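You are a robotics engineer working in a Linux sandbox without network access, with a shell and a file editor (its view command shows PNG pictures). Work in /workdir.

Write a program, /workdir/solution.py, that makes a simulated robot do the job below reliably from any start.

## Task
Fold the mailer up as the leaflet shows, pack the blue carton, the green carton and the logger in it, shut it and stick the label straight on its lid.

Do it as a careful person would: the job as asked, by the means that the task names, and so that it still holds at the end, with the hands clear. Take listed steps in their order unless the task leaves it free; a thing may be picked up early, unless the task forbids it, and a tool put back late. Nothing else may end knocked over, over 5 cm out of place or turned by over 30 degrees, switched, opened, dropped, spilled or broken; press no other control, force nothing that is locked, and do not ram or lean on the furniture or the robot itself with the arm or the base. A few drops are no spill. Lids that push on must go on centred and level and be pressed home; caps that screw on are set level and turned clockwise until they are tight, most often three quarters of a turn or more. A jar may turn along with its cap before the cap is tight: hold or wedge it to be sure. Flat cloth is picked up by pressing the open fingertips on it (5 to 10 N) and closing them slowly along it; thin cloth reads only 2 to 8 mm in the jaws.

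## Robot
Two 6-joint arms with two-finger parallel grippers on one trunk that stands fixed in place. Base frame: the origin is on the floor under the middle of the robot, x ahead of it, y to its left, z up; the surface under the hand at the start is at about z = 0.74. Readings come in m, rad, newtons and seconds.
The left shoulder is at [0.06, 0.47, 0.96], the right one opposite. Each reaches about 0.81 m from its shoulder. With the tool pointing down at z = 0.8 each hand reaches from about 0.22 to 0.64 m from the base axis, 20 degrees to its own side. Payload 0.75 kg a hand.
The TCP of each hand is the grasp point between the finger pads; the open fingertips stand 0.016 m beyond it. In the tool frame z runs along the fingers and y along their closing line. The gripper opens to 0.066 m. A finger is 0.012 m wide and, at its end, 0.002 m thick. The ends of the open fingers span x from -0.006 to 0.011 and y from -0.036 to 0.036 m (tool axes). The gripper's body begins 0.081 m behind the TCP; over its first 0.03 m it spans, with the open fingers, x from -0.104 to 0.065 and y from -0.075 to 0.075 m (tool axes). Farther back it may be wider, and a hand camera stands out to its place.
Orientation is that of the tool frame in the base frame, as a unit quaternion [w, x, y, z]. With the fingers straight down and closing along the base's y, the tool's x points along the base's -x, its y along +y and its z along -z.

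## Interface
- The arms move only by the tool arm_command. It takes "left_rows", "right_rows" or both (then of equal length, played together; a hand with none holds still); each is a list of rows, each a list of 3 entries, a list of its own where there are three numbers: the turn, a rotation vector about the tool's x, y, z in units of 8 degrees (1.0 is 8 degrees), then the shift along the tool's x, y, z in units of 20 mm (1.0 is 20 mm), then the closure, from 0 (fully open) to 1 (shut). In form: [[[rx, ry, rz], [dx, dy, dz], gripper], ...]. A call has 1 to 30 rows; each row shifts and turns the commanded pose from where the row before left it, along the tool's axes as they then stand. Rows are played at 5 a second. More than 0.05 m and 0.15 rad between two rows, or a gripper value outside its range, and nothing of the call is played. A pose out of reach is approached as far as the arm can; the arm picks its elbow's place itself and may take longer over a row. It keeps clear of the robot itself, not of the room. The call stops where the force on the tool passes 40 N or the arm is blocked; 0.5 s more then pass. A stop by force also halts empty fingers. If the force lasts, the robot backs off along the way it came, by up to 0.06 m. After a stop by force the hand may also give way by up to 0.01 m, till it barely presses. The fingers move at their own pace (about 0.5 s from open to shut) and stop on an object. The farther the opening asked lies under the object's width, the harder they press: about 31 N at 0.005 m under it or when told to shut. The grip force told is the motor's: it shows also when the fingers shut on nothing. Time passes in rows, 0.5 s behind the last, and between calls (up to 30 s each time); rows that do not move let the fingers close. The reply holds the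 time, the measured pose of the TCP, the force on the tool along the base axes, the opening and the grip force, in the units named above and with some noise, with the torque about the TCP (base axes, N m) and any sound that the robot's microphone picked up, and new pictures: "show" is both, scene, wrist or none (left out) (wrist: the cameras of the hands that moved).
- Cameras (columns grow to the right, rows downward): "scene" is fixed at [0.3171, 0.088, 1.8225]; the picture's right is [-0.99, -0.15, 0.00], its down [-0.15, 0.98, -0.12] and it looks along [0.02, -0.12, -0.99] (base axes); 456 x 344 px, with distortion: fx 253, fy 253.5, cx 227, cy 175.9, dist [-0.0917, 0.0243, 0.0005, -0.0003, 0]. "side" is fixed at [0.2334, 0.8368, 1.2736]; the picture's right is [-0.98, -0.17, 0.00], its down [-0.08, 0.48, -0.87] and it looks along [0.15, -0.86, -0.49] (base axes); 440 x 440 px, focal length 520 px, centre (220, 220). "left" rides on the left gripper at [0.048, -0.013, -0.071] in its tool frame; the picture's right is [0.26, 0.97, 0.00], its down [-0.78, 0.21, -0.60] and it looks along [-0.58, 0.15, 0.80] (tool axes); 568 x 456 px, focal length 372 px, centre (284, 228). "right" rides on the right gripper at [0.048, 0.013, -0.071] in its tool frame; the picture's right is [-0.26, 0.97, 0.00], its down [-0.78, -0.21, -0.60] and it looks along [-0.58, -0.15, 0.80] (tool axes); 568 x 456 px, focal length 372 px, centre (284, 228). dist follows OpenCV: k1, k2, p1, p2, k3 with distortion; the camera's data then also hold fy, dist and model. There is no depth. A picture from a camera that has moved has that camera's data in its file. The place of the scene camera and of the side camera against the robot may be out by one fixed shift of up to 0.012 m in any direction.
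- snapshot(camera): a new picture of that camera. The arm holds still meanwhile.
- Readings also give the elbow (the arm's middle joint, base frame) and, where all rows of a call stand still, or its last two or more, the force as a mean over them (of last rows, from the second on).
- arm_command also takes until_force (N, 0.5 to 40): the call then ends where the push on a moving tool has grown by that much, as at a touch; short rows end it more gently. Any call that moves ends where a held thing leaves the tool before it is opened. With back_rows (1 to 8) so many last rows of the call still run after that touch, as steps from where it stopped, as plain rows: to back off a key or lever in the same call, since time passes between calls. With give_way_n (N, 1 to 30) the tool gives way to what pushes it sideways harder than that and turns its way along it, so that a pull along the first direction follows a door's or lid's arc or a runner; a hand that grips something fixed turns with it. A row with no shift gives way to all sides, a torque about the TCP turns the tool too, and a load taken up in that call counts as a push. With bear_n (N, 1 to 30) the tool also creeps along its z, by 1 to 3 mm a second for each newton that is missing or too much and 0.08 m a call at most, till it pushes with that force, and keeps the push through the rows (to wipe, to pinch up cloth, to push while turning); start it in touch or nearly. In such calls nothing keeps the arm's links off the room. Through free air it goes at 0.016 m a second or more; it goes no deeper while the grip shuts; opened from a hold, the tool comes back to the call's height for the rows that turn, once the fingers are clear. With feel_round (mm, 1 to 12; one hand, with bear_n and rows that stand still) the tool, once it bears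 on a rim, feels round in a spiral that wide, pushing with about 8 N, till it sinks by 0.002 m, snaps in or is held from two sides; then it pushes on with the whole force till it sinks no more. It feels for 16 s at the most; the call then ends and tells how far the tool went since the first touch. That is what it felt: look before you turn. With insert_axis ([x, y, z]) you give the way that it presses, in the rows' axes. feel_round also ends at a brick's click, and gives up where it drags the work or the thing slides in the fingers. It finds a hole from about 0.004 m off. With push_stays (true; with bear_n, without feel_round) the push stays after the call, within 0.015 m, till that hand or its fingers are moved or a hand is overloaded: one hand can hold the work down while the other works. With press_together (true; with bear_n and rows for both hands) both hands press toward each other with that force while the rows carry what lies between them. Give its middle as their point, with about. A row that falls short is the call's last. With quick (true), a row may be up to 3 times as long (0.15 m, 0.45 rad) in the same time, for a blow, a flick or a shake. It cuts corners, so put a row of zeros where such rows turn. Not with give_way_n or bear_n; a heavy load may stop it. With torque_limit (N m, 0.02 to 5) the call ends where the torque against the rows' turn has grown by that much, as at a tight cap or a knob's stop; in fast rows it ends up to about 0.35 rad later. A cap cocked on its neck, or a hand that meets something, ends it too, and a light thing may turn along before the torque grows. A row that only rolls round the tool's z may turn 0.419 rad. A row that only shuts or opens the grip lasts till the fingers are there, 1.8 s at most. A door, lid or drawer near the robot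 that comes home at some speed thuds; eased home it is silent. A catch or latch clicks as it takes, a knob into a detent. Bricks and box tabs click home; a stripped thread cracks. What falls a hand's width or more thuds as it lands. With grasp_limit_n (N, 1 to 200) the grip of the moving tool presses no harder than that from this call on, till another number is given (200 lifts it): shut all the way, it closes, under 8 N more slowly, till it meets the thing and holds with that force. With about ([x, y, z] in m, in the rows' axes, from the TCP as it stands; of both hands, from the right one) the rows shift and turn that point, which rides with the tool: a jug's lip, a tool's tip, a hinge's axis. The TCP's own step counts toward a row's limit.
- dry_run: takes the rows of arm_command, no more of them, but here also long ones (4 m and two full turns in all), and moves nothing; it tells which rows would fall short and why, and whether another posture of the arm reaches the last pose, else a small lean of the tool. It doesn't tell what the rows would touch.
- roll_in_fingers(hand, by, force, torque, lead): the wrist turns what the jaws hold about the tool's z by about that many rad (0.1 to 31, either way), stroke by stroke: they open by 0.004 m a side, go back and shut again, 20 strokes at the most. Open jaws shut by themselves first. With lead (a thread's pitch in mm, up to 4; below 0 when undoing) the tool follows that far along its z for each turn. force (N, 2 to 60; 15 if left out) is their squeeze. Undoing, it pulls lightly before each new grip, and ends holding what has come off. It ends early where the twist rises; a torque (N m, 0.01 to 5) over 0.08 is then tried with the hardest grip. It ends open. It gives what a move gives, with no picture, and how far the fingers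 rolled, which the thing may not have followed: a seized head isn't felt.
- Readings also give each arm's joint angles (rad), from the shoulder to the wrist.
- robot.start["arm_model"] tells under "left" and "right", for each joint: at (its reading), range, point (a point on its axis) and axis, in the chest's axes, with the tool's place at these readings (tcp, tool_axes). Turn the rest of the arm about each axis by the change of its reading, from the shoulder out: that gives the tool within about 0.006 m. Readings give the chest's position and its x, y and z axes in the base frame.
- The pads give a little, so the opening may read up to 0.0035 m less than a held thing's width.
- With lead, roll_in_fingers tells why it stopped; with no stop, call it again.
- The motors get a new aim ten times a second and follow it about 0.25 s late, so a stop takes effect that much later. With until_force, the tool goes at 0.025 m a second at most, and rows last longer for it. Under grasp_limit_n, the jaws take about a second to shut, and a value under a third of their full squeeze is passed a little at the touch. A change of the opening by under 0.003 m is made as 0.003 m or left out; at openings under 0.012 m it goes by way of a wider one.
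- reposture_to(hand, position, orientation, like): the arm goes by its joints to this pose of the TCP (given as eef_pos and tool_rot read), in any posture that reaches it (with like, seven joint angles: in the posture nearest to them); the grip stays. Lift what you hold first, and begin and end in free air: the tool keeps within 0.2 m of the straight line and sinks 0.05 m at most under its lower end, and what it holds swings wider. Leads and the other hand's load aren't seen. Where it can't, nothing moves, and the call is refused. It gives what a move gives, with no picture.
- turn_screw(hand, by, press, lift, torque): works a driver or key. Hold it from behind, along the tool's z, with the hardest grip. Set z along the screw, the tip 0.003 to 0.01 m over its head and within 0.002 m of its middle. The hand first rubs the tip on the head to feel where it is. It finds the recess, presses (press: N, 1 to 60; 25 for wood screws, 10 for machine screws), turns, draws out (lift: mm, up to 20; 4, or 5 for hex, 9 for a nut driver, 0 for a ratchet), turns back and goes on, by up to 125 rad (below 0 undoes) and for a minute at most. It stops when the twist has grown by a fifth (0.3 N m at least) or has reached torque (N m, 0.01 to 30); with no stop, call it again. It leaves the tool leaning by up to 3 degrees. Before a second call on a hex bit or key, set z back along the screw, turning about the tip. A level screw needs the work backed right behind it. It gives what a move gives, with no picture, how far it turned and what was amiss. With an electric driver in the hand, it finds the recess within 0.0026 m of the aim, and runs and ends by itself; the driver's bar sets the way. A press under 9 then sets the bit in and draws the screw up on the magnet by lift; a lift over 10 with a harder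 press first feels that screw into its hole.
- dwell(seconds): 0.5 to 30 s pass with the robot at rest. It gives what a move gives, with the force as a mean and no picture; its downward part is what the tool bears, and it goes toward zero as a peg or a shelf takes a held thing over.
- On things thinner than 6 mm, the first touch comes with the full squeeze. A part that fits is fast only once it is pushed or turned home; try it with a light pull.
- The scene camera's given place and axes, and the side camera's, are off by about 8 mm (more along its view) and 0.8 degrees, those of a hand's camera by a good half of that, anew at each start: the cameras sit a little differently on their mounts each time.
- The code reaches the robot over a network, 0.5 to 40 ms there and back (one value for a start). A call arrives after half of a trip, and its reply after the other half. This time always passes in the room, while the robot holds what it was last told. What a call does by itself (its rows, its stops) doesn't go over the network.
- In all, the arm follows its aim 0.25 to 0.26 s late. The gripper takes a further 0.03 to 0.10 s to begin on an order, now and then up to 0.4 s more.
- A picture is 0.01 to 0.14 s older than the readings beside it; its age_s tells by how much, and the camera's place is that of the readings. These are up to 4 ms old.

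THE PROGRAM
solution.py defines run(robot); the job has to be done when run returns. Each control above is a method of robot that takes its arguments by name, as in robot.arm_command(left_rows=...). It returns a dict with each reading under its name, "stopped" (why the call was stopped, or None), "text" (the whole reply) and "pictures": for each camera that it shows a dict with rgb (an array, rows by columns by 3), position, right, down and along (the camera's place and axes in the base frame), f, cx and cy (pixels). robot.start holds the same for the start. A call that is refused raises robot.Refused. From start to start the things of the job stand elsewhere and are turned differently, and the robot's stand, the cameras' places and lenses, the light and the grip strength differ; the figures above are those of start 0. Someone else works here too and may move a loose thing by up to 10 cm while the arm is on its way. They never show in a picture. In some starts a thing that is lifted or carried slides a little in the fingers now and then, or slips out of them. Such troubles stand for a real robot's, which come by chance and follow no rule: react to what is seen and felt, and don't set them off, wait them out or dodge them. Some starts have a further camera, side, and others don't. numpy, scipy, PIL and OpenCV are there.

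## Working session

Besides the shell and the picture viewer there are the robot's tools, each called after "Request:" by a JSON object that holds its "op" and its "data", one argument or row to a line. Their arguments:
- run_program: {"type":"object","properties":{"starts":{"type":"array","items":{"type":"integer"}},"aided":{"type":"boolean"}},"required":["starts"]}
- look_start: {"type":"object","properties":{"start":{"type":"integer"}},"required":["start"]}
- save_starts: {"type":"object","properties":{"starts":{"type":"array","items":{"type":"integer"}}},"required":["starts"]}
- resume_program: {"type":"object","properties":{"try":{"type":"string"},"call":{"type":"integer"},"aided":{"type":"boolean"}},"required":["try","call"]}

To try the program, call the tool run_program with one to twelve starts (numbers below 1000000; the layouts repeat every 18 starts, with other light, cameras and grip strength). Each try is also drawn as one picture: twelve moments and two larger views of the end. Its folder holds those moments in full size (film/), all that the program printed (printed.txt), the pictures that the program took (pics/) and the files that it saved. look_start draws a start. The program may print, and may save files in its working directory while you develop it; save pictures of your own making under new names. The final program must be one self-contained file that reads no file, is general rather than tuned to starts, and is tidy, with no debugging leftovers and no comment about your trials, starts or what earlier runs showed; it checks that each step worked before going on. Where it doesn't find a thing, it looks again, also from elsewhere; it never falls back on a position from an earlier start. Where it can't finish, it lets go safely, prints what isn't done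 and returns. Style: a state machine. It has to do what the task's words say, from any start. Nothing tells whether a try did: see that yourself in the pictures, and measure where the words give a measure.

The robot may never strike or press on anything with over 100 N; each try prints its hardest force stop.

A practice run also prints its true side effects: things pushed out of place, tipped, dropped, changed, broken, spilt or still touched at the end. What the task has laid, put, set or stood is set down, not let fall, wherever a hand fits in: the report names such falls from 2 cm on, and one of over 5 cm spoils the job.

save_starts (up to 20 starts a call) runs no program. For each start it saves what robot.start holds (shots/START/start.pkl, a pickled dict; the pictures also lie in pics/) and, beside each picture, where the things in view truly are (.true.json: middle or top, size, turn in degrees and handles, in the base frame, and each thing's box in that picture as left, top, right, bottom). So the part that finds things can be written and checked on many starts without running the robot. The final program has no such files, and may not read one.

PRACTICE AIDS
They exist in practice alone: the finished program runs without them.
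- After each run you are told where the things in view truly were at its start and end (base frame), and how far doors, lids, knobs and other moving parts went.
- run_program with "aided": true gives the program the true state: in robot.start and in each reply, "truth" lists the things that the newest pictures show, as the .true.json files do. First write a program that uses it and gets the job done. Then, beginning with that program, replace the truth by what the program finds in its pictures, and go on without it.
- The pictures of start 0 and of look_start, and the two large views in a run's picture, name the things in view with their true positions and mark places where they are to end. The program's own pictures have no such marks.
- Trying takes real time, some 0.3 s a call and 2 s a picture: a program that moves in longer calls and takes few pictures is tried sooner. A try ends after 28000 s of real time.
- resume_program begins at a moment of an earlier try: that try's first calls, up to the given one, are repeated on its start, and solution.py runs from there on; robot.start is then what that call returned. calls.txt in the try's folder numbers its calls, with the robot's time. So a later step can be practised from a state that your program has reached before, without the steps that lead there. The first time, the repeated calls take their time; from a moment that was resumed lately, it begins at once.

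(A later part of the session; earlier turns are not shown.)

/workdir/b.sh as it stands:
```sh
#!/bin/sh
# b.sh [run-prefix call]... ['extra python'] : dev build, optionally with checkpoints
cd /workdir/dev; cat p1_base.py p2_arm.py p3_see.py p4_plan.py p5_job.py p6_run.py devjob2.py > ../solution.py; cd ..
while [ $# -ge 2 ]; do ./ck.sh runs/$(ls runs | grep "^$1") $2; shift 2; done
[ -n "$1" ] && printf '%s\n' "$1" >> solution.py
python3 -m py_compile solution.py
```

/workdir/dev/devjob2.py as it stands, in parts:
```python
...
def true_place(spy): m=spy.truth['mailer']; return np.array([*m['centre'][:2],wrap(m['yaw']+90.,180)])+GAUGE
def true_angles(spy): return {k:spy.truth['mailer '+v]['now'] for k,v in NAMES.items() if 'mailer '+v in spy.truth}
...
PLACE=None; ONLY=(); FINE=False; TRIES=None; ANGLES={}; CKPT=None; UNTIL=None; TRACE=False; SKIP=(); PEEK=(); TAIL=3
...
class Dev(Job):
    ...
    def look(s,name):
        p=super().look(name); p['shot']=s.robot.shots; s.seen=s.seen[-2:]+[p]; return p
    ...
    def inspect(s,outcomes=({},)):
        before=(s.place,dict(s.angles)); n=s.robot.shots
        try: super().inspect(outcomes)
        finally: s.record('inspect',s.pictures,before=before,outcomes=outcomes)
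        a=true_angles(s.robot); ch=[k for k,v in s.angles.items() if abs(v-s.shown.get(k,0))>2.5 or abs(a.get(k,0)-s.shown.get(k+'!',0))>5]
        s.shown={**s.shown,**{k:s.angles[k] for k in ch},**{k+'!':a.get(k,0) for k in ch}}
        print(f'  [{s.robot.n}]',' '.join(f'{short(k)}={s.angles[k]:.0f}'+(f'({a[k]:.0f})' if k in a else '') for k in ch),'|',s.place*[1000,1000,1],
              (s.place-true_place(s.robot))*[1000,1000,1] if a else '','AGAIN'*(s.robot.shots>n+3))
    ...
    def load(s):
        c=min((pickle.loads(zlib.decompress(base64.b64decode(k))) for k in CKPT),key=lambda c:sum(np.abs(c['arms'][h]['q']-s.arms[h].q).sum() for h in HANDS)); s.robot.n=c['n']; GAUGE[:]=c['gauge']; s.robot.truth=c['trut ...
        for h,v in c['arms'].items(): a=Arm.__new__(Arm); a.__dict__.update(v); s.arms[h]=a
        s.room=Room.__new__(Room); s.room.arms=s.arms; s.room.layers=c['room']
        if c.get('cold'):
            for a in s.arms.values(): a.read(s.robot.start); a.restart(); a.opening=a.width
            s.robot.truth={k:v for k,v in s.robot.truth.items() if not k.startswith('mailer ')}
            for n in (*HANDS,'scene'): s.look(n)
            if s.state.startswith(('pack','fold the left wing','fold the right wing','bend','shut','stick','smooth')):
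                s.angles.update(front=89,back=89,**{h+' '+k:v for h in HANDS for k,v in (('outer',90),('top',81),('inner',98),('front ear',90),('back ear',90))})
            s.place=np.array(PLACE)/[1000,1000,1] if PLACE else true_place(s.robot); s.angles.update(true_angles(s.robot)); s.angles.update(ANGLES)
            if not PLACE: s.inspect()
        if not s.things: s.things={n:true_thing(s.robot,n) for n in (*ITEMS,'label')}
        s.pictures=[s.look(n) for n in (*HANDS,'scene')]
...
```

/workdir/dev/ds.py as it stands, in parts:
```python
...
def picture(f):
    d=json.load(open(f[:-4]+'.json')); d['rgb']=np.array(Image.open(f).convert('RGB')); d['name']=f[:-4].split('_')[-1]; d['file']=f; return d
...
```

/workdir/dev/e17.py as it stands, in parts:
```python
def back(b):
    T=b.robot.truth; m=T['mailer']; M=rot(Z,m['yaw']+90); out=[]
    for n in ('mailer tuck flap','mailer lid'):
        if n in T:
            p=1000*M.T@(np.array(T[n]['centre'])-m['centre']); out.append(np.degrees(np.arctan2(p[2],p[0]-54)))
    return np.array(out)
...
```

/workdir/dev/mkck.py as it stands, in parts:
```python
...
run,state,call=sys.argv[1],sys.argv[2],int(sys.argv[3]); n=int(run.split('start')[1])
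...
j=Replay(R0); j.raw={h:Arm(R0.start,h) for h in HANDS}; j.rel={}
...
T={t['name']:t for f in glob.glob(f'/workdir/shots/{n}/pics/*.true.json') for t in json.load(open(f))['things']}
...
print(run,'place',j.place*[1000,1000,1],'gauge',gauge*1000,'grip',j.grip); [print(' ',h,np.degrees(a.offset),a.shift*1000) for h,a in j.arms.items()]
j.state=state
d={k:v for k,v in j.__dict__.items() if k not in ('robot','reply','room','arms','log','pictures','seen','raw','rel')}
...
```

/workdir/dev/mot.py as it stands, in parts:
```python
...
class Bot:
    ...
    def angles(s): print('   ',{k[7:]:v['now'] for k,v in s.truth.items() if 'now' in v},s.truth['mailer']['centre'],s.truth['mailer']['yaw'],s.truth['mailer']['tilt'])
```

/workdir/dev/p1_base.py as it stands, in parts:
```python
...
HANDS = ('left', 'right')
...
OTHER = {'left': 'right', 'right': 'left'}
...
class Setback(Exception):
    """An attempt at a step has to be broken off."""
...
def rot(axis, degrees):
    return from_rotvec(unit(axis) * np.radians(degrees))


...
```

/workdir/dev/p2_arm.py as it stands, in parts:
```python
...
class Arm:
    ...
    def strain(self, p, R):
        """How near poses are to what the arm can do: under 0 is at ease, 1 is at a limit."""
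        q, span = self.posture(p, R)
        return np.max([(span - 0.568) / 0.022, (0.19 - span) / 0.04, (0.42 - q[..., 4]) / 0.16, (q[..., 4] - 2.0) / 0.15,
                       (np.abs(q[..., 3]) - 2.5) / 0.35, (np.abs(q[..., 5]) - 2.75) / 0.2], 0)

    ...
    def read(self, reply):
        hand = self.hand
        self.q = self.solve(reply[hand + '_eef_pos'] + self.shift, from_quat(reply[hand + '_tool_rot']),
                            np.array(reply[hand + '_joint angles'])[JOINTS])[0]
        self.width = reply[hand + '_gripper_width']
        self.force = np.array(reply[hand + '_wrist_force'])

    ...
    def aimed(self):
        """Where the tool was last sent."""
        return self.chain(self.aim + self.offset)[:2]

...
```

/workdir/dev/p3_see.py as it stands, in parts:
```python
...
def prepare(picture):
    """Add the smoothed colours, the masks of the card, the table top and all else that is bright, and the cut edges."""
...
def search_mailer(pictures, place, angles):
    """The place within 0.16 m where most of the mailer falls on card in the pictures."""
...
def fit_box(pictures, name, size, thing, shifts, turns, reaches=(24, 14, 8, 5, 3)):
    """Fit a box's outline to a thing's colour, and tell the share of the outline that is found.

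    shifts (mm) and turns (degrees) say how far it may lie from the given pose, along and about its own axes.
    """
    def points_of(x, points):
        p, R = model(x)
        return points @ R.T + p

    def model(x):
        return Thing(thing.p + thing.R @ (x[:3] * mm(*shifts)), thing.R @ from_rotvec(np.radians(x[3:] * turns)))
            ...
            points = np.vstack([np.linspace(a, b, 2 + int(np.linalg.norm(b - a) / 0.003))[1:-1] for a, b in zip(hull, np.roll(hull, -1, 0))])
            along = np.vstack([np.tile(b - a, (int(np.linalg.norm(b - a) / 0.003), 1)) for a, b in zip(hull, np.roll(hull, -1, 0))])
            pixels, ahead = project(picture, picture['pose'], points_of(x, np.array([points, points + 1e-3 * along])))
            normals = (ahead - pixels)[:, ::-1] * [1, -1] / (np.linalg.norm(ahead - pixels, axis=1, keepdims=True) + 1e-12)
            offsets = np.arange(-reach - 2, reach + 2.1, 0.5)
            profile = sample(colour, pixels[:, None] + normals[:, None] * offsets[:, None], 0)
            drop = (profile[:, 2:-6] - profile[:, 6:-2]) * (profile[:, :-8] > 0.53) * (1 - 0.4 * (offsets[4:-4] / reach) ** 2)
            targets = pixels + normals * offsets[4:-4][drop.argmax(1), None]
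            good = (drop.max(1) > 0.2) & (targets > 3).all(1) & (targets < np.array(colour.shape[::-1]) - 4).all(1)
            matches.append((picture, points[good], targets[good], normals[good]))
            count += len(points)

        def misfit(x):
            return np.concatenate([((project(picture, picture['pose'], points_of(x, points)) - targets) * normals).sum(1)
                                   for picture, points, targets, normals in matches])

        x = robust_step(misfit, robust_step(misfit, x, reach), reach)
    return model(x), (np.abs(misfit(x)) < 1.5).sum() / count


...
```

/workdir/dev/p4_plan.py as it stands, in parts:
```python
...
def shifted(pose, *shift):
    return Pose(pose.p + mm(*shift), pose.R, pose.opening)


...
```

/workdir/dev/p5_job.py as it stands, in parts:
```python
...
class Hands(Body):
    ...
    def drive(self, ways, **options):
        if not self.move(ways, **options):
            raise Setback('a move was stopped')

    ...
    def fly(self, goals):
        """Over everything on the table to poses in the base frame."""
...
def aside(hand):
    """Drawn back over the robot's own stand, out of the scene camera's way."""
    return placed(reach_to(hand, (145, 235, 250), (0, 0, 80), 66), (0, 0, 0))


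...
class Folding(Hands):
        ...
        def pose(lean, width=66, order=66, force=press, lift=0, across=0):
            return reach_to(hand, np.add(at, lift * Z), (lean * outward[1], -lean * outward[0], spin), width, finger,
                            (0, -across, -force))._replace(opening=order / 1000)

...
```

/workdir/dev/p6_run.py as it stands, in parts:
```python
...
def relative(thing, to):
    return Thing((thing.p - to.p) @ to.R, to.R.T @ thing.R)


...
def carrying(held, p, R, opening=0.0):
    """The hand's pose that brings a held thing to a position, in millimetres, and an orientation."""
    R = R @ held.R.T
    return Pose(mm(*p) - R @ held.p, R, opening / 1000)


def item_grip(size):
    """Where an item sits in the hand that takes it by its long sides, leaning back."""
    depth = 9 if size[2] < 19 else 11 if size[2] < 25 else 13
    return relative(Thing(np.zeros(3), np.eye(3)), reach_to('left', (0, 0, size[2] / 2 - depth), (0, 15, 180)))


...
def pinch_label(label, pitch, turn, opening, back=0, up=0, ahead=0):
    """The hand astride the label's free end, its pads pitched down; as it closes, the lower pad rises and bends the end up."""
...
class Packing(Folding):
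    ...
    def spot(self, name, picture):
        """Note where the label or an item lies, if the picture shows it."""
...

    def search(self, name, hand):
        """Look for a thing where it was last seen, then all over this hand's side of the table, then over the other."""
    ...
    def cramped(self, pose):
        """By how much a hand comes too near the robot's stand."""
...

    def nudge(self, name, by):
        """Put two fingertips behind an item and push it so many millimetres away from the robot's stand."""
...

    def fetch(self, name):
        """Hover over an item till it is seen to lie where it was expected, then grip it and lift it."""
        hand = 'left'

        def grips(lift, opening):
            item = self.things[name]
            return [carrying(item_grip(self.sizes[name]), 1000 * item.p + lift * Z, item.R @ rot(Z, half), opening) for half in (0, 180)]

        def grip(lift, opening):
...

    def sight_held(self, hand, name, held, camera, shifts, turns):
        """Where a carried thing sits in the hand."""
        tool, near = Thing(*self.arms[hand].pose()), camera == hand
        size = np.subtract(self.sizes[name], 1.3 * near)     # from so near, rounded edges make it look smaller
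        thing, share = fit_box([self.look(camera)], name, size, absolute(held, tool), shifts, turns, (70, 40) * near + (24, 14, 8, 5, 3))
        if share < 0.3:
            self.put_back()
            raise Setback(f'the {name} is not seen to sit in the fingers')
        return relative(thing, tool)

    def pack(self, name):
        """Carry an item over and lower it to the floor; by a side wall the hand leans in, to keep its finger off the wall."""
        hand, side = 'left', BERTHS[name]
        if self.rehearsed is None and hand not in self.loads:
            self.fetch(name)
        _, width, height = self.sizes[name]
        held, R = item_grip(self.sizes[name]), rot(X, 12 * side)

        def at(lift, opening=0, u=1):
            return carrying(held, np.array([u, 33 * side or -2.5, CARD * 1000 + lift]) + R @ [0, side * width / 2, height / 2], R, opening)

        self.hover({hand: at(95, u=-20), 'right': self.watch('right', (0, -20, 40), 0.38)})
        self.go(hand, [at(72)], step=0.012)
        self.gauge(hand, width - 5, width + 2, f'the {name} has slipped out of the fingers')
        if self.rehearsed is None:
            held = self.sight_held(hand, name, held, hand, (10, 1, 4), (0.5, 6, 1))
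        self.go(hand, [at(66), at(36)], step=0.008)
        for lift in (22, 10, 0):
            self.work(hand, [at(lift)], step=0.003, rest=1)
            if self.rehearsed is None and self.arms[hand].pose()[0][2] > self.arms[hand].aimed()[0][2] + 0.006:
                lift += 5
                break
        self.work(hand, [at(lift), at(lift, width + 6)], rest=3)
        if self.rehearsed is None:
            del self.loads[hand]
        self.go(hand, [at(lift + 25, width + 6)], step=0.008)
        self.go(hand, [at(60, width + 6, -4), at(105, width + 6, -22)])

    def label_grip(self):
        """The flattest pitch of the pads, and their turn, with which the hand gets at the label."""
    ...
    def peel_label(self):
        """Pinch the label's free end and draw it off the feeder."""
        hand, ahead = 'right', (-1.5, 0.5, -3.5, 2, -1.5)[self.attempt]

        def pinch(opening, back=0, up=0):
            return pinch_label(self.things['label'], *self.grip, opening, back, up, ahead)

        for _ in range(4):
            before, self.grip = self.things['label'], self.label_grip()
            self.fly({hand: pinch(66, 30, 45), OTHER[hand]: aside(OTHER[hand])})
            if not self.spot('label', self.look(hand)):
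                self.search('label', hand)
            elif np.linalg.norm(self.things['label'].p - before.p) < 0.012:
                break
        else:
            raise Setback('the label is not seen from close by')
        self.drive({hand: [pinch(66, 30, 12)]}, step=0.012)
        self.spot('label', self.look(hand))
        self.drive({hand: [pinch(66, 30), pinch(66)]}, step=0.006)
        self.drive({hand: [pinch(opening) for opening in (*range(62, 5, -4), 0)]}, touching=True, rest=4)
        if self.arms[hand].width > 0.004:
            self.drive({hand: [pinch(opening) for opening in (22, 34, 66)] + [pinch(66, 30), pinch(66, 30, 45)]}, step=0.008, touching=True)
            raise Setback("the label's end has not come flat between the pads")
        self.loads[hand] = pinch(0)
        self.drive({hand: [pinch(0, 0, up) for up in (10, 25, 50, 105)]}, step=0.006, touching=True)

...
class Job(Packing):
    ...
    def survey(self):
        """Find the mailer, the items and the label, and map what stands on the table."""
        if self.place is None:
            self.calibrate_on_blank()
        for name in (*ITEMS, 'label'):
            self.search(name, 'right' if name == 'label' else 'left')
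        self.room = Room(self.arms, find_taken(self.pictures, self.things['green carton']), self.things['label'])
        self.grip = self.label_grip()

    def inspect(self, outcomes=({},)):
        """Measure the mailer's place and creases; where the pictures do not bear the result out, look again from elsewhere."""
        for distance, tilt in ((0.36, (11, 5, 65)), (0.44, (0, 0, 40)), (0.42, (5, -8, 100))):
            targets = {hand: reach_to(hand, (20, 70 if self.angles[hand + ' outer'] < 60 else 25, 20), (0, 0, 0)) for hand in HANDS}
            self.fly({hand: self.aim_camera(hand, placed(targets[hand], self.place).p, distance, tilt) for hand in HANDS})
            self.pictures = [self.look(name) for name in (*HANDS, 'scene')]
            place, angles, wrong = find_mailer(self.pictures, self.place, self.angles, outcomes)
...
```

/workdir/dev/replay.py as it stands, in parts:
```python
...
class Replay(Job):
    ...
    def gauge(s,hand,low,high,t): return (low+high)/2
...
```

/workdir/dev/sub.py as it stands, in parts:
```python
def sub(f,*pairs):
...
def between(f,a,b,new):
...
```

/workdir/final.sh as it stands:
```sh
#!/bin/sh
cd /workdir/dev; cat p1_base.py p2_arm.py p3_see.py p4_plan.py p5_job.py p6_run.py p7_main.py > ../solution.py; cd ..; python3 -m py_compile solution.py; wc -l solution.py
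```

View /workdir/v/a.png

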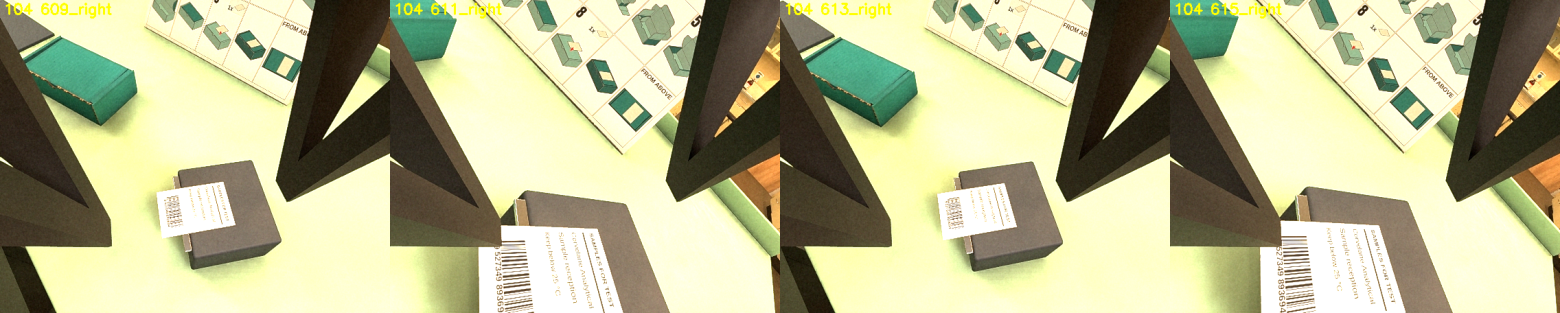

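```bash
cd /workdir/dev; cp p6_run.py p6_v7.py; cp p3_see.py p3_v3.py; cat sub.py; cat > /tmp/ed1.py <<'EOF'
exec(open('sub.py').read())
sub('p3_see.py','''    """Fit a box's outline to a thing's colour, and tell the share of the outline that is found.
''','''    """Fit a box's outline to a thing's colour, and tell the share of its outline in view that is found.
''','''            good = (drop.max(1) > 0.2) & (targets > 3).all(1) & (targets < np.array(colour.shape[::-1]) - 4).all(1)
            matches.append((picture, points[good], targets[good], normals[good]))
            count += len(points)
''','''            in_view = (targets > 3).all(1) & (targets < np.array(colour.shape[::-1]) - 4).all(1)
            good = in_view & (drop.max(1) > 0.2)
            matches.append((picture, points[good], targets[good], normals[good]))
            count += max(in_view.sum(), 0.6 * len(points))
''')
between('p6_run.py','    def fetch(self, name):','    def sight_held(','''    def stays(self, name, hand):
        """Whether a hand's camera, or failing that a search, shows a thing to lie where it lay."""
        before = self.things[name]
        if not self.spot(name, self.look(hand)):
            self.search(name, hand)
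        change = relative(self.things[name], before)
        return np.linalg.norm(change.p) < 0.012 and abs(change.R[1, 0]) < 0.2

    def hindered(self, hand, lag):
        """Whether the hand has stayed so many millimetres above where it was sent."""
        return self.rehearsed is None and self.arms[hand].pose()[0][2] > self.arms[hand].aimed()[0][2] + lag / 1000

    def fetch(self, name):
        """Come down over an item, seeing on the way that it lies where it was expected, then grip it and lift it."""
        hand = 'left'

        def grips(lift, opening):
            item = self.things[name]
            return [carrying(item_grip(self.sizes[name]), 1000 * item.p + lift * Z, item.R @ rot(Z, half), opening) for half in (0, 180)]

        def grip(lift, opening):
            return min(grips(lift, opening), key=lambda pose: np.linalg.norm(pose.R - chosen.R))

        def seen_from(lift):
            self.lower(hand, grip(lift, 66))
            return self.stays(name, hand)

        for _ in range(6):
            chosen = min(grips(0, 60), key=lambda pose: max(0, self.arms[hand].strain(pose.p, pose.R)) + 20 * max(0, self.cramped(pose)))
            if seen_from(85):
                lack = next((by for by in range(0, 80, 4) if self.cramped(shifted(grip(0, 60), by, 0, 0)) <= 0), 80)
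                if lack:
                    self.nudge(name, lack + 6)
                elif seen_from(28):
                    break
        else:
            raise Setback(f'the {name} cannot be gripped where it lies')
        width = self.sizes[name][1]
        self.lower(hand, grip(22, width + 18))
        for lift in (8, 4, 0):
            self.drive({hand: [grip(lift, width + 18)]}, step=0.004, touching=True, rest=1)
            if self.hindered(hand, 3):
                raise Setback(f'a finger has come down on the {name}')
        self.drive({hand: [grip(0, 0)]}, touching=True, rest=3)
        self.gauge(hand, width - 5, width + 2, f'the {name} is not between the fingers')
        self.loads[hand] = grip(0, width)
        self.drive({hand: [grip(30, 0)]}, step=0.01)

''')
sub('p6_run.py','''            if self.rehearsed is None and self.arms[hand].pose()[0][2] > self.arms[hand].aimed()[0][2] + 0.006:
''','''            if self.hindered(hand, 6):
''','''            before, self.grip = self.things['label'], self.label_grip()
            self.fly({hand: pinch(66, 30, 45), OTHER[hand]: aside(OTHER[hand])})
            if not self.spot('label', self.look(hand)):
                self.search('label', hand)
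            elif np.linalg.norm(self.things['label'].p - before.p) < 0.012:
                break
        else:
            raise Setback('the label is not seen from close by')
        self.drive({hand: [pinch(66, 30, 12)]}, step=0.012)
        self.spot('label', self.look(hand))
        self.drive({hand: [pinch(66, 30), pinch(66)]}, step=0.006)
''','''            self.grip = self.label_grip()
            if seen_from(45) and seen_from(12):
                break
        else:
            raise Setback('the label does not stay where it is seen')
        self.lower(hand, pinch(66, 30, 12))
        self.drive({hand: [pinch(66, 30), pinch(66)]}, step=0.006)
''','''            return pinch_label(self.things['label'], *self.grip, opening, back, up, ahead)

''','''            return pinch_label(self.things['label'], *self.grip, opening, back, up, ahead)

        def seen_from(up):
            self.lower(hand, pinch(66, 30, up))
            return self.stays('label', hand)

''')
EOF
python3 /tmp/ed1.py; grep -n "def seen_from" p*_base.py p3_see.py; sed -n 1,182p p1_base.py | grep -n "^def \|^[A-Z_]* =" | head -60
```

```text
def sub(f,*pairs):
    f='/workdir/dev/'+f; s=open(f).read()
    for a,b in zip(pairs[::2],pairs[1::2]):
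        assert s.count(a)==1,(f,a,s.count(a)); s=s.replace(a,b)
    open(f,'w').write(s)
def between(f,a,b,new):
    f='/workdir/dev/'+f; s=open(f).read(); i=s.index(a); j=s.index(b,i) if b else len(s); open(f,'w').write(s[:i]+new+s[j:])
p3_see.py:41:def seen_from(place, pose):
15:HANDS = ('left', 'right')
16:SIDE = {'left': 1, 'right': -1}
17:OTHER = {'left': 'right', 'right': 'left'}
19:DOWN = np.diag([-1.0, 1.0, -1.0])
20:TABLE = 0.74
21:CARD = 0.0028
22:OPEN = 0.066
23:TIP = 0.016
24:CELL = 0.005
25:FIRST_CELL = np.array([0.15, -0.6])
27:ITEMS = {'blue carton': (92, 44, 30), 'green carton': (82, 40, 20), 'logger': (70, 36, 18)}     # sizes in mm
28:BOARD = (130, 230, 8)
29:LABEL = (90, 60, 0.1)
45:def unit(v):
50:def from_rotvec(v):
54:def to_rotvec(R):
58:def from_quat(q):
62:def rot(axis, degrees):
66:def frame(z, y):
73:def wrap(degrees, period=360.0):
77:def mm(*values):
81:def cos_sin(degrees):
85:def origin(place):
90:def apart(a, b):
95:def sample(image, pixels, outside=None, interpolation=cv2.INTER_LINEAR):
104:def make_blank():
137:BLANK = make_blank()
140:def panel_poses(angles):
151:def rolled(angles, hand):
155:def owner(points):
160:def make_edges(step=0.005):
174:EDGE_CUT = owner(EDGE_POINTS + 0.0009 * EDGE_OUTWARD) < 0
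177:def folded(angles, panels=EDGE_PANELS, points=EDGE_POINTS):
```

```bash
cd /workdir/dev; cat > /tmp/ed2.py <<'EOF'
exec(open('sub.py').read())
s=open('p6_run.py').read()
s=s.replace('def seen_from(lift)','def in_place(lift)').replace('seen_from(85)','in_place(85)').replace('seen_from(28)','in_place(28)').replace('def seen_from(up)','def in_place(up)').replace('seen_from(45) and seen_from(12)','in_place(45) and in_place(12)')
s=s.replace('''    def stays(self, name, hand):''','''    def lower(self, hand, pose):
        """Straight down to a pose under the hand; to any other, over everything and with the other hand drawn back."""
        p, R = self.arms[hand].aimed()
        if np.linalg.norm((pose.p - p)[:2]) < 0.02 and np.linalg.norm(pose.R - R) < 0.3:
            self.drive({hand: [pose]}, step=0.012)
        else:
            self.fly({hand: pose, OTHER[hand]: aside(OTHER[hand])})

    def stays(self, name, hand):''')
open('p6_run.py','w').write(s)
EOF
python3 /tmp/ed2.py; cd ..; grep -c "NOT SEEN label" runs/09[5-9]*/out.txt | grep -v ":0"; grep -h "spot label" runs/099*/out.txt | awk 'NR%3!=1' | head -24; ./b.sh; cd dev; python3 mkck.py 102_start107 'pack the logger' 446 & python3 mkck.py 102_start104 'stick the label on' 573; wait; sed -n 436,452p ../runs/102_start107/calls.txt | cut -c1-150; sed -n 568,580p ../runs/102_start104/calls.txt | cut -c1-150
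```

```text
runs/099_start85/out.txt:1
  spot label [-0.8 -0.2  1.4] 0.3 
  spot label [-1.4 -0.2  1.5] 0.6 
  spot label [0.5 0.3 1.1] 0.2 
  spot label [0.1 0.5 1.4] 0.6 
  spot label [0.9 0.2 1. ] 0.4 
  spot label [ 0.3 -0.6  1.2] 0.1 
  spot label [0.2 1.2 1.4] 0.7 
  spot label [ 1.3 -0.2  1.8] 0.7 
  spot label [-2.   1.   1.6] 0.7 
  spot label [-1.7 -1.   1.3] 0.4 
  spot label [-1.3 -1.9  1. ] 0.7 
  spot label [-2.1 -0.   0.1] 1.2 
  spot label [-0.6  1.1  1.2] -0.4 
  spot label [ 0.2 -0.5  1.7] -0.4 
  spot label [-0.5  2.5  1.3] -0.0 
  spot label [-0.6 -0.8  0.1] -0.1 
  spot label [1.6 0.7 1.4] 0.5 
  spot label [ 1.6 -0.1  1.8] 0.5 
  spot label [-1.7 -0.5  0.9] -0.1 
  spot label [-1.6 -0.3  1.4] 0.2 
  spot label [-0.5  0.2  1.2] 0.0 
  spot label [-0.8 -1.3  1.7] 0.3 
  spot label [-0.2  0.3  1.4] -0.1 
  spot label [-0.  -0.4  2.1] -0.4 
102_start107 place [339.4  49.3   0.5] gauge [-0.6  1.3  0. ] grip (52, 0)
  left [ 0.9 -0.1  0.2 -4.5 -1.5  0.4] [-7.  -6.9  0.1]
  right [-0.7 -0.2  0.3  2.   1.5  2.6] [6.8 0.5 0.1]
436 823.0 s arm_command
437 824.7 s arm_command
438 826.3 s arm_command
439 827.8 s arm_command
440 829.6 s arm_command
441 830.9 s arm_command
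442 832.3 s arm_command
443 837.9 s arm_command
444 838.0 s snapshot
445 838.0 s snapshot
446 838.1 s snapshot
447 842.9 s arm_command
448 842.9 s snapshot
449 844.2 s arm_command
450 845.8 s arm_command
451 847.1 s arm_command
452 849.3 s arm_command
568 1049.7 s snapshot
569 1049.8 s snapshot
570 1049.8 s snapshot
571 1053.2 s arm_command
572 1053.2 s snapshot
573 1055.9 s arm_command
574 1055.9 s snapshot
575 1059.2 s arm_command
576 1059.2 s snapshot
577 1061.8 s arm_command
578 1061.8 s snapshot
579 1064.9 s arm_command
580 1064.9 s snapshotTraceback (most recent call last):
  File "/workdir/dev/mkck.py", line 20, in <module>
    j.survey()
    ~~~~~~~~^^
  File "p6_run", line 335, in survey
  File "p6_run", line 78, in search
  File "/workdir/dev/mkck.py", line 11, in look
    p=prepare(picture(next(files))); assert p['name']==name,(p['file'],name)
                                            ^^^^^^^^^^^^^^^
AssertionError: ('/workdir/dev/../runs/102_start104/pics/044_left.png', 'right')
```

```bash
cd /workdir/dev; python3 - <<'EOF'
s=open('mkck.py').read()
s=s.replace("p=prepare(picture(next(files))); assert p['name']==name,(p['file'],name)","p=prepare(picture(next(f for f in files if name in f.split('/')[-1])))")
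s=s.replace("j.state=state","for k,t in j.things.items(): print(' ',k,(t.p-T[k]['centre'])*1000,j.sizes[k])\nj.state=state")
open('mkck.py','w').write(s)
EOF
python3 mkck.py 102_start104 'stick the label on' 570; sed -n 548,570p ../runs/102_start104/calls.txt | awk '{printf "%s:%s:%s ", $1,$2,substr($4,1,4)}'; cd ..; ./b.sh 102_start107 446 "PLACE=None; TAIL=14; UNTIL='fold the left wing in'"; grep -i mailer runs/102_start107/*.txt | head -5; ls runs/102_start107
```

```text
102_start104 place [339.7  21.3  20.9] gauge [ 0.7 -0.7  0. ] grip (52, 0)
  left [-0.2  0.1 -0.1  0.   0.7  2.3] [ 1.3 -2.2 -0.7]
  right [-0.6 -0.3 -0.1  2.2  0.8 -3. ] [ 3.4 -0.9 -1.5]
  blue carton [ 0.2 -0.9 -0.1] (92, 44, 30)
  green carton [ 1.9 -2.4 -1.8] (82, 40, 20)
  logger [ 0.7 -2.3 -3.1] (70, 36, 18)
  label [-0.6  0.5  0.4] (90, 60, 0.1)
548:1019.9:snap 549:1020.0:snap 550:1024.2:arm_ 551:1024.3:snap 552:1026.9:arm_ 553:1026.9:snap 554:1030.0:arm_ 555:1030.0:snap 556:1032.6:arm_ 557:1032.6:snap 558:1035.9:arm_ 559:1035.9:snap 560:1038.5:arm_ 561:1038.5:snap 562:1041.7:arm_ 563:1041.7:snap 564:1044.3:arm_ 565:1044.4:snap 566:1045.7:arm_ 567:1049.7:arm_ 568:1049.7:snap 569:1049.8:snap 570:1049.8:snap calls.txt
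ck_446.pkl
film
film.png
pics
printed.txt
solution.py
```

```bash
cd /workdir/dev; rm ../runs/102_start104/ck_570.pkl; python3 mkck.py 102_start104 'stick the label on' 549 >/dev/null; sed -n 540,550p ../runs/102_start104/calls.txt | awk '{printf "%s:%s:%s ", $1,$2,substr($4,1,4)}'; python3 - <<'EOF'
exec(open('sub.py').read())
sub('devjob2.py',"""            s.place=np.array(PLACE)/[1000,1000,1] if PLACE else true_place(s.robot); s.angles.update(true_angles(s.robot)); s.angles.update(ANGLES)
            if not PLACE: s.inspect()
""","""            if s.state.startswith(('stick','smooth')): s.angles.update({'lid':90,'tuck':88,'left wing':89,'right wing':89})
            s.angles.update(true_angles(s.robot)); s.angles.update(ANGLES)
            if PLACE: s.place=np.array(PLACE)/[1000,1000,1]
            else:
                s.place=true_place(s.robot) if s.robot.start.get('truth') else search_mailer([s.look(n) for n in (*HANDS,'scene')],s.place,s.angles)
                s.inspect()
""")
EOF
cd ..; ./b.sh 102_start107 446 "TAIL=16; UNTIL='fold the left wing in'"
```

```text
540:999.2:arm_ 541:1002.8:arm_ 542:1006.1:arm_ 543:1012.6:dwel 544:1014.4:arm_ 545:1016.7:arm_ 546:1019.9:arm_ 547:1019.9:snap 548:1019.9:snap 549:1020.0:snap 550:1024.2:arm_ 
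```

Request:
{"op": "resume_program", "data": {
  "try": "102_start107",
  "call": 446
}}

```text
start 107: the program ran to its end; ended at 889 s after 44 calls; force stops 0; side effects: none; picture: runs/111_start107/film.png
truly, at the start (base frame, m): mailer middle [0.34, 0.048, 0.741], turned -90.0 degrees; blue carton middle [0.439, 0.474, 0.763], turned -26.0 degrees; mailer inside top [0.344, 0.048, 0.743], turned -90.0 degrees; green carton middle [0.406, 0.407, 0.758], turned -26.0 degrees; logger middle [0.374, 0.342, 0.757], turned -26.0 degrees; label middle [0.359, -0.316, 0.815], turned -83.0 degrees; mailer front wall middle [0.258, 0.048, 0.741], turned to -0.0 degrees (shut 90.0, open 0.0); mailer right front ear middle [0.26, -0.068, 0.741], turned to -0.0 degrees (shut 90.0, open 0.0); mailer right outer wall middle [0.34, -0.075, 0.741], turned to -0.0 degrees (shut 90.0, open 0.0); mailer right wall top middle [0.34, -0.106, 0.741], turned to 0.0 degrees (shut 90.0, open 0.0); mailer back wall middle [0.421, 0.049, 0.741], turned to -0.0 degrees (shut 90.0, open 0.0); mailer right back ear middle [0.42, -0.067, 0.741], turned to 0.0 degrees (shut 90.0, open 0.0); mailer right inner wall middle [0.34, -0.136, 0.741], turned to 0.0 degrees (shut 90.0, open 0.0); mailer left front ear middle [0.259, 0.164, 0.741], turned to -0.0 degrees (shut 90.0, open 0.0); mailer left outer wall middle [0.339, 0.172, 0.741], turned to -0.0 degrees (shut 90.0, open 0.0); mailer left wall top middle [0.339, 0.203, 0.741], turned to 0.0 degrees (shut 90.0, open 0.0)
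truly, at the end (base frame, m): mailer middle [0.44, 0.051, 0.741], turned -91.0 degrees; blue carton middle [0.441, 0.107, 0.758], turned 177.0 degrees; mailer inside top [0.444, 0.051, 0.743], turned -91.0 degrees; green carton middle [0.44, -0.003, 0.753], turned -178.0 degrees; logger middle [0.439, 0.049, 0.752], turned 180.0 degrees; label middle [0.359, -0.316, 0.815], turned -83.0 degrees; mailer left lid wing middle [0.497, 0.155, 0.85], turned to 0.4 degrees (shut 90.0, open 0.0); mailer right lid wing middle [0.494, -0.054, 0.85], turned to -0.2 degrees (shut 90.0, open 0.0); mailer tuck flap middle [0.491, 0.05, 0.925], turned to 13.5 degrees (shut 90.0, open 0.0); mailer left wall top middle [0.441, 0.144, 0.797], turned to 80.1 degrees (shut 90.0, open 0.0); mailer right wall top middle [0.439, -0.042, 0.797], turned to 80.5 degrees (shut 90.0, open 0.0); mailer left front ear middle [0.41, 0.144, 0.768], turned to 89.5 degrees (shut 90.0, open 0.0); mailer right front ear middle [0.408, -0.041, 0.768], turned to 89.5 degrees (shut 90.0, open 0.0); mailer lid middle [0.496, 0.05, 0.849], turned to -0.5 degrees (shut 90.0, open 0.0); mailer left outer wall middle [0.441, 0.147, 0.769], turned to 89.6 degrees (shut 90.0, open 0.0); mailer left inner wall middle [0.441, 0.14, 0.771], turned to 99.1 degrees (shut 90.0, open 0.0)
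truly, parts that move: mailer front wall turns from 90 (shut) to 0 (open) degrees: -0 at the start, -0 to 134.7 on the way, 89.5 at the end; mailer right front ear turns from 90 (shut) to 0 (open) degrees: -0 at the start, -1 to 136.1 on the way, 89.5 at the end; mailer right outer wall turns from 90 (shut) to 0 (open) degrees: -0 at the start, -0.2 to 90.4 on the way, 89.6 at the end; mailer right wall top turns from 90 (shut) to 0 (open) degrees: 0 at the start, 0 to 98.5 on the way, 80.5 at the end; mailer back wall turns from 90 (shut) to 0 (open) degrees: -0 at the start, -0.1 to 89.5 on the way, 89.5 at the end; mailer right back ear turns from 90 (shut) to 0 (open) degrees: 0 at the start, -1.4 to 134.3 on the way, 89.5 at the end; mailer right inner wall turns from 90 (shut) to 0 (open) degrees: 0 at the start, 0 to 111.4 on the way, 98.6 at the end; mailer left front ear turns from 90 (shut) to 0 (open) degrees: -0 at the start, -1 to 140.7 on the way, 89.5 at the end
  [456] front=90 back=89 tuck=12 Lbe=90 Lfe=90 Lo=90 Lt=81 Li=98 Rbe=90 Rfe=90 Ro=90 Rt=81 Ri=98 | [439.5  51.5  -0.2]  
459 pack the logger
  held logger [-1.4  0.6  2.6] [-0.1 -0.7  0.2]
  [490]  | [439.4  52.1  -0.3]  
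undone [] calls 490 real 47 s
```

```bash
cd /workdir; python3 - <<'EOF'
import pickle,numpy as np
for e in pickle.load(open('runs/111_start107/log.pkl','rb')): print(e['kind'],e['n'],e.get('name'),e.get('ok'),np.round(e['hands']['left'][0]*1000),[p['shot'] for p in e['pictures']])
EOF
ls runs/111_start107/pics | tr '\n' ' '
```

```text
inspect 456 None None [ 374.  204. 1010.] [7, 8, 9]
spot 461 logger True [375. 341. 858.] [13]
spot 463 logger True [378. 339. 802.] [14]
spot 465 logger True [386. 376. 858.] [15]
spot 467 logger True [383. 374. 801.] [16]
confirm 477 None True [409.  49. 860.] [17, 18]
held 479 logger None [434.  49. 837.] [19]
inspect 490 None None [ 373.  204. 1007.] [20, 21, 22]
495_scene.json 495_scene.png 496_left.json 496_left.png 497_right.json 497_right.png 498_scene.json 498_scene.png 499_left.json 499_left.png 500_right.json 500_right.png 501_scene.json 501_scene.png 503_left.json 503_left.png 504_right.json 504_right.png 505_scene.json 505_scene.png 506_left.json 506_left.png 507_right.json 507_right.png 508_scene.json 508_scene.png 510_left.json 510_left.png 512_left.json 512_left.png 514_left.json 514_left.png 516_left.json 516_left.png 525_left.json 525_left.png 526_right.json 526_right.png 528_left.json 528_left.png 538_left.json 538_left.png 539_right.json 539_right.png 540_scene.json 540_scene.png 
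```

```bash
cd /workdir; ./b.sh 102_start104 549 "TAIL=12"
```

```text
(no output)
```

Request:
{"op": "resume_program", "data": {
  "try": "102_start104",
  "call": 549,
  "aided": true
}}

```text
start 104: the program ran to its end; ended at 1105 s after 62 calls; force stops 0; side effects: none; picture: runs/112_start104/film.png
truly, at the start (base frame, m): mailer middle [0.339, 0.022, 0.741], turned -69.0 degrees; blue carton middle [0.332, 0.457, 0.763], turned 11.0 degrees; mailer inside top [0.342, 0.024, 0.743], turned -69.0 degrees; green carton middle [0.346, 0.384, 0.758], turned 11.0 degrees; logger middle [0.36, 0.313, 0.757], turned 11.0 degrees; label middle [0.392, -0.294, 0.815], turned -119.0 degrees; mailer front wall middle [0.263, -0.007, 0.741], turned to 0.0 degrees (shut 90.0, open 0.0); mailer right front ear middle [0.305, -0.115, 0.741], turned to -0.0 degrees (shut 90.0, open 0.0); sample board middle [0.346, 0.384, 0.744], turned 11.0 degrees; mailer right outer wall middle [0.382, -0.093, 0.741], turned to -0.0 degrees (shut 90.0, open 0.0); mailer left front ear middle [0.223, 0.102, 0.741], turned to -0.0 degrees (shut 90.0, open 0.0); mailer back wall middle [0.415, 0.051, 0.741], turned to -0.0 degrees (shut 90.0, open 0.0); mailer left outer wall middle [0.295, 0.138, 0.741], turned to -0.0 degrees (shut 90.0, open 0.0); mailer right wall top middle [0.393, -0.122, 0.741], turned to 0.0 degrees (shut 90.0, open 0.0); mailer right back ear middle [0.455, -0.058, 0.741], turned to 0.0 degrees (shut 90.0, open 0.0); mailer left wall top middle [0.284, 0.167, 0.741], turned to 0.0 degrees (shut 90.0, open 0.0)
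truly, at the end (base frame, m): mailer middle [0.4, 0.069, 0.741], turned -71.0 degrees; blue carton middle [0.384, 0.125, 0.758], turned -163.0 degrees; mailer inside top [0.403, 0.071, 0.743], turned -71.0 degrees; green carton middle [0.418, 0.022, 0.753], turned -161.0 degrees; logger middle [0.403, 0.071, 0.752], turned -161.0 degrees; label middle [0.407, 0.051, 0.797], turned -72.0 degrees; mailer left wall top middle [0.369, 0.157, 0.797], turned to 80.3 degrees (shut 90.0, open 0.0); mailer left front ear middle [0.34, 0.147, 0.768], turned to 89.5 degrees (shut 90.0, open 0.0); mailer left outer wall middle [0.368, 0.16, 0.769], turned to 89.6 degrees (shut 90.0, open 0.0); mailer left lid wing middle [0.372, 0.15, 0.774], turned to 88.9 degrees (shut 90.0, open 0.0); mailer left inner wall middle [0.371, 0.153, 0.771], turned to 98.8 degrees (shut 90.0, open 0.0); mailer left back ear middle [0.398, 0.167, 0.767], turned to 89.5 degrees (shut 90.0, open 0.0); mailer front wall middle [0.348, 0.052, 0.769], turned to 89.3 degrees (shut 90.0, open 0.0); sample board middle [0.346, 0.384, 0.744], turned 11.0 degrees; mailer tuck flap middle [0.351, 0.053, 0.768], turned to 88.0 degrees (shut 90.0, open 0.0); mailer lid middle [0.4, 0.07, 0.794], turned to 91.5 degrees (shut 90.0, open 0.0)
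truly, parts that move: mailer front wall turns from 90 (shut) to 0 (open) degrees: 0 at the start, 0 to 133.4 on the way, 89.3 at the end; mailer right front ear turns from 90 (shut) to 0 (open) degrees: -0 at the start, -0 to 138.8 on the way, 89.5 at the end; mailer right outer wall turns from 90 (shut) to 0 (open) degrees: -0 at the start, -0.2 to 90.5 on the way, 89.6 at the end; mailer left front ear turns from 90 (shut) to 0 (open) degrees: -0 at the start, -0 to 139.6 on the way, 89.5 at the end; mailer back wall turns from 90 (shut) to 0 (open) degrees: -0 at the start, -0 to 91.3 on the way, 91 at the end; mailer left outer wall turns from 90 (shut) to 0 (open) degrees: -0 at the start, -1.7 to 90.4 on the way, 89.6 at the end; mailer right wall top turns from 90 (shut) to 0 (open) degrees: 0 at the start, 0 to 98.3 on the way, 80.4 at the end; mailer right back ear turns from 90 (shut) to 0 (open) degrees: 0 at the start, -0.8 to 133.8 on the way, 89.5 at the end
  spot label [-1.4 -0.   0.6] 0.3 
  spot label [-0.5 -0.5  1.7] 0.7 
  held label [-0.4  0.6  0.3] [-0.6 -0.8 -0.9] err [ 0.7 -0.2  2.4]
  held label [-0.8  0.8  0.3] [ 0.  -0.   0.2] err [0.5 1.  1.9]
  [589] front=90(89) back=91(91) lid=90(92) tuck=88(88) Rbe=90(90) Ro=90(90) | [399.4  69.8  19.2] [-0.2  0.6  0.2] 
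  label seen at [  0.6 -20.6  57.2] true [  0.4 -20.8  57. ] -1 [0.795, 0.799]
589 smooth the label
  label seen at [  0.6 -20.6  57.2] true [  0.4 -20.8  57. ] -1 [0.795, 0.799]
  by left
  [609]  | [399.8  69.1  19.3] [-0.9  0.8  0.3] 
  label seen at [  0.8 -20.8  56.4] true [  1.2 -20.4  57. ] -1 [0.795, 0.798]
undone [] calls 611 real 91 s
```

```bash
cd /workdir; for f in runs/0[7-9]*/out.txt runs/10*/out.txt; do awk -v f=$(echo $f | cut -d/ -f2) '/bend the tuck/{t=1} t&&/^  \[/{l=$0} /[0-9] shut the lid/{s=1; t=0; printf "%s | %s ->", f, substr(l,1,60)} s&&/by /{printf " %s",$2} s&&/^  \[/{printf " {%s}", substr($0,9,42)} /[0-9] stick/{if(s)print ""; s=0} END{if(s)print ""}' $f; done | sed 's/|.*->/->/' | cut -c1-170 | tail -50
```

```text
070_start18 -> { | [399.5  68.9  21. ] } left {lid=92 tuck=88 Lw=89 Rw=89 | [395.5  69.9 }
070_start19 -> { | [398.9  89.1  20. ] } left {lid=91 tuck=88 Lw=89 Rw=89 | [399.9  89.1 }
070_start22 -> { | [401.2  73.   20. ] } left {lid=91 tuck=88 Lw=89 Rw=89 | [403.2  74.  }
070_start26 -> { | [398.2  69.4  20. ] } left {back=91 lid=91 tuck=88 Lw=89 Rw=89 | [407.}
070_start27 -> { | [398.9  71.2  20. ] } left {lid=91 tuck=88 Lw=89 Rw=89 | [399.9  71.2 }
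070_start28 -> { | [399.   70.9  20. ] } left {lid=91 tuck=88 Lw=89 Rw=89 | [399.   70.9 }
070_start30 -> { | [399.4  79.4  19. ] } left {lid=91 tuck=88 Lw=89 Rw=89 | [399.4  80.4 }
070_start32 -> { | [400.4  67.5  19. ] } left {lid=91 tuck=88 Lw=89 Rw=89 | [401.4  68.5 }
074_start54 -> { | [400.1  69.7  20. ] [0.5 0.9 0. ] } left {lid=90(91) tuck=88(88) Lw=89(89) Rw=89(89)}
074_start55 -> { | [399.8  80.9  19.6] [-0.2  0.1 -0.4] } left {back=91(89) lid=90(92) tuck=88(88) Lw=89(8}
074_start56 -> { | [399.3  69.8  20.1] [-0.4  1.   0.1] } left {back=92(89) lid=90(91) tuck=88(88) Lw=89(8}
074_start58 -> { | [400.4  71.9  20.1] [-0.6  0.2  0.1] } left {lid=90(91) tuck=88(88) Lw=89(89) Rw=89(89)}
074_start60 -> { | [398.9  71.5  19.4] [0.6 1.  0.4] } left {back=92(89) lid=90(91) tuck=88(88) Lw=89(8}
074_start61 -> { | [397.9  68.9  19.6] [ 0.1  0.5 -0.4] } left {lid=90(92) tuck=88(88) Lw=89(89) Rw=89(89)}
074_start62 -> { | [400.6  70.   20.3] [-0.8  0.4  0.3] } left {back=92(91) lid=90(91) tuck=88(88) Lw=89(8}
074_start63 -> { | [399.3  70.1  19.7] [-0.8  0.1 -0.3] } left {back=91(89) lid=90(91) tuck=88(88) Lw=89(8}
096_start66 -> { | [397.9  70.   20. ] [-0.1 -0.4  0. ] } left {lid=90(92) tuck=88(88) Lw=89(89) Rw=89(89)}
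096_start67 -> { | [399.6  81.   20.3] [0.2 1.  0.3] } left {back=92(89) lid=90(91) tuck=88(88) Lw=89(8}
096_start69 -> { | [398.7  69.3  19.7] [-1.8  0.9 -0.3] } left {back=91(89) lid=90(91) tuck=88(88) Lw=89(8}
096_start71 -> { | [398.9  79.1  19.8] [ 1.  -0.7  0.8] } left {back=91(89) lid=90(91) tuck=88(88) Lw=89(8}
096_start73 -> { | [398.8  51.   29.5] [0.5 1.2 0.5] } left {back=92(89) lid=90(91) tuck=88(88) Lw=89(8}
096_start77 -> {front=93(90) | [412.1  50.6  29.7] [ 0.6 -} left {front=89(89) back=92(89) lid=90(91) tuck=8}
096_start80 -> { | [398.6  68.8  19.5] [-0.  -0.1  0.5] } left {back=92(91) lid=90(91) tuck=88(88) Lw=89(8}
096_start82 -> { | [397.8  68.1  19.5] [-0.2  0.1  0.5] } left {back=92(89) lid=90(91) tuck=88(88) Lw=89(8}
096_start83 -> { | [401.3  67.9  19.5] [0.1 0.4 0.5] } left {back=91(89) lid=90(91) tuck=88(88) Lw=89(8}
099_start84 -> { | [399.2  69.7  19.8] [ 0.1 -0.6 -0.2] } left {lid=90(91) tuck=88(88) Lw=89(89) Rw=89(89)}
099_start85 -> { | [400.5  72.4  20.6] [-0.3  1.   0.6] } left {back=91(89) lid=90(91) tuck=88(88) Lw=89(8}
099_start86 -> { | [399.7  70.6  19.2] [-0.4 -0.1  0.2] } left {lid=90(92) tuck=88(88) Lw=89(89) Rw=89(89)}
099_start87 -> { | [400.3  72.1  20.4] [-0.6  1.1  0.4] } left {back=92(89) lid=90(91) tuck=88(88) Lw=89(8}
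099_start88 -> { | [398.8  71.4  19.7] [ 0.4  0.5 -0.3] } left {lid=90(91) tuck=88(88) Lw=89(89) Rw=89(89)}
099_start89 -> { | [396.8  79.   19.6] [-0.2  0.   0.6] } left {lid=90(92) tuck=88(88) Lw=89(89) Rw=89(89)}
099_start90 -> { | [400.7  68.7  20.1] [-0.8  0.5  0.1] } left {back=91(89) lid=90(91) tuck=88(88) Lw=89(8}
099_start91 -> { | [409.3  60.9  29.7] [-0.2 -0.1 -0.3] } left {back=91(89) lid=90(91) tuck=88(88) Lw=89(8}
099_start92 -> { | [399.7  30.4  30.1] [0.9 1.4 0.1] } left {back=92(89) lid=90(91) tuck=88(88) Lw=89(8}
099_start93 -> { | [409.2  49.3  29.4] [-0.3 -0.5  0.4] } left {back=91(89) lid=90(91) tuck=88(88) Lw=89(8}
099_start94 -> { | [401.3  71.8  19.9] [ 0.8 -0.5 -0.1] } left {back=91(89) lid=90(92) tuck=88(88) Lw=89(8}
099_start95 -> { | [408.4  49.8  29.2] [ 0.5 -0.2  0.2] } left {lid=90(91) tuck=88(88) Lw=89(89) Rw=89(89)}
105_start96 -> left {front=89(89) back=91(91) lid=90(91) tuck=8}
106_start96 -> left {front=90(89) back=91(91) lid=90(92) tuck=8}
107_start96 -> left {front=89 back=91 lid=90 tuck=88 Lbe=90 Lfe}
```

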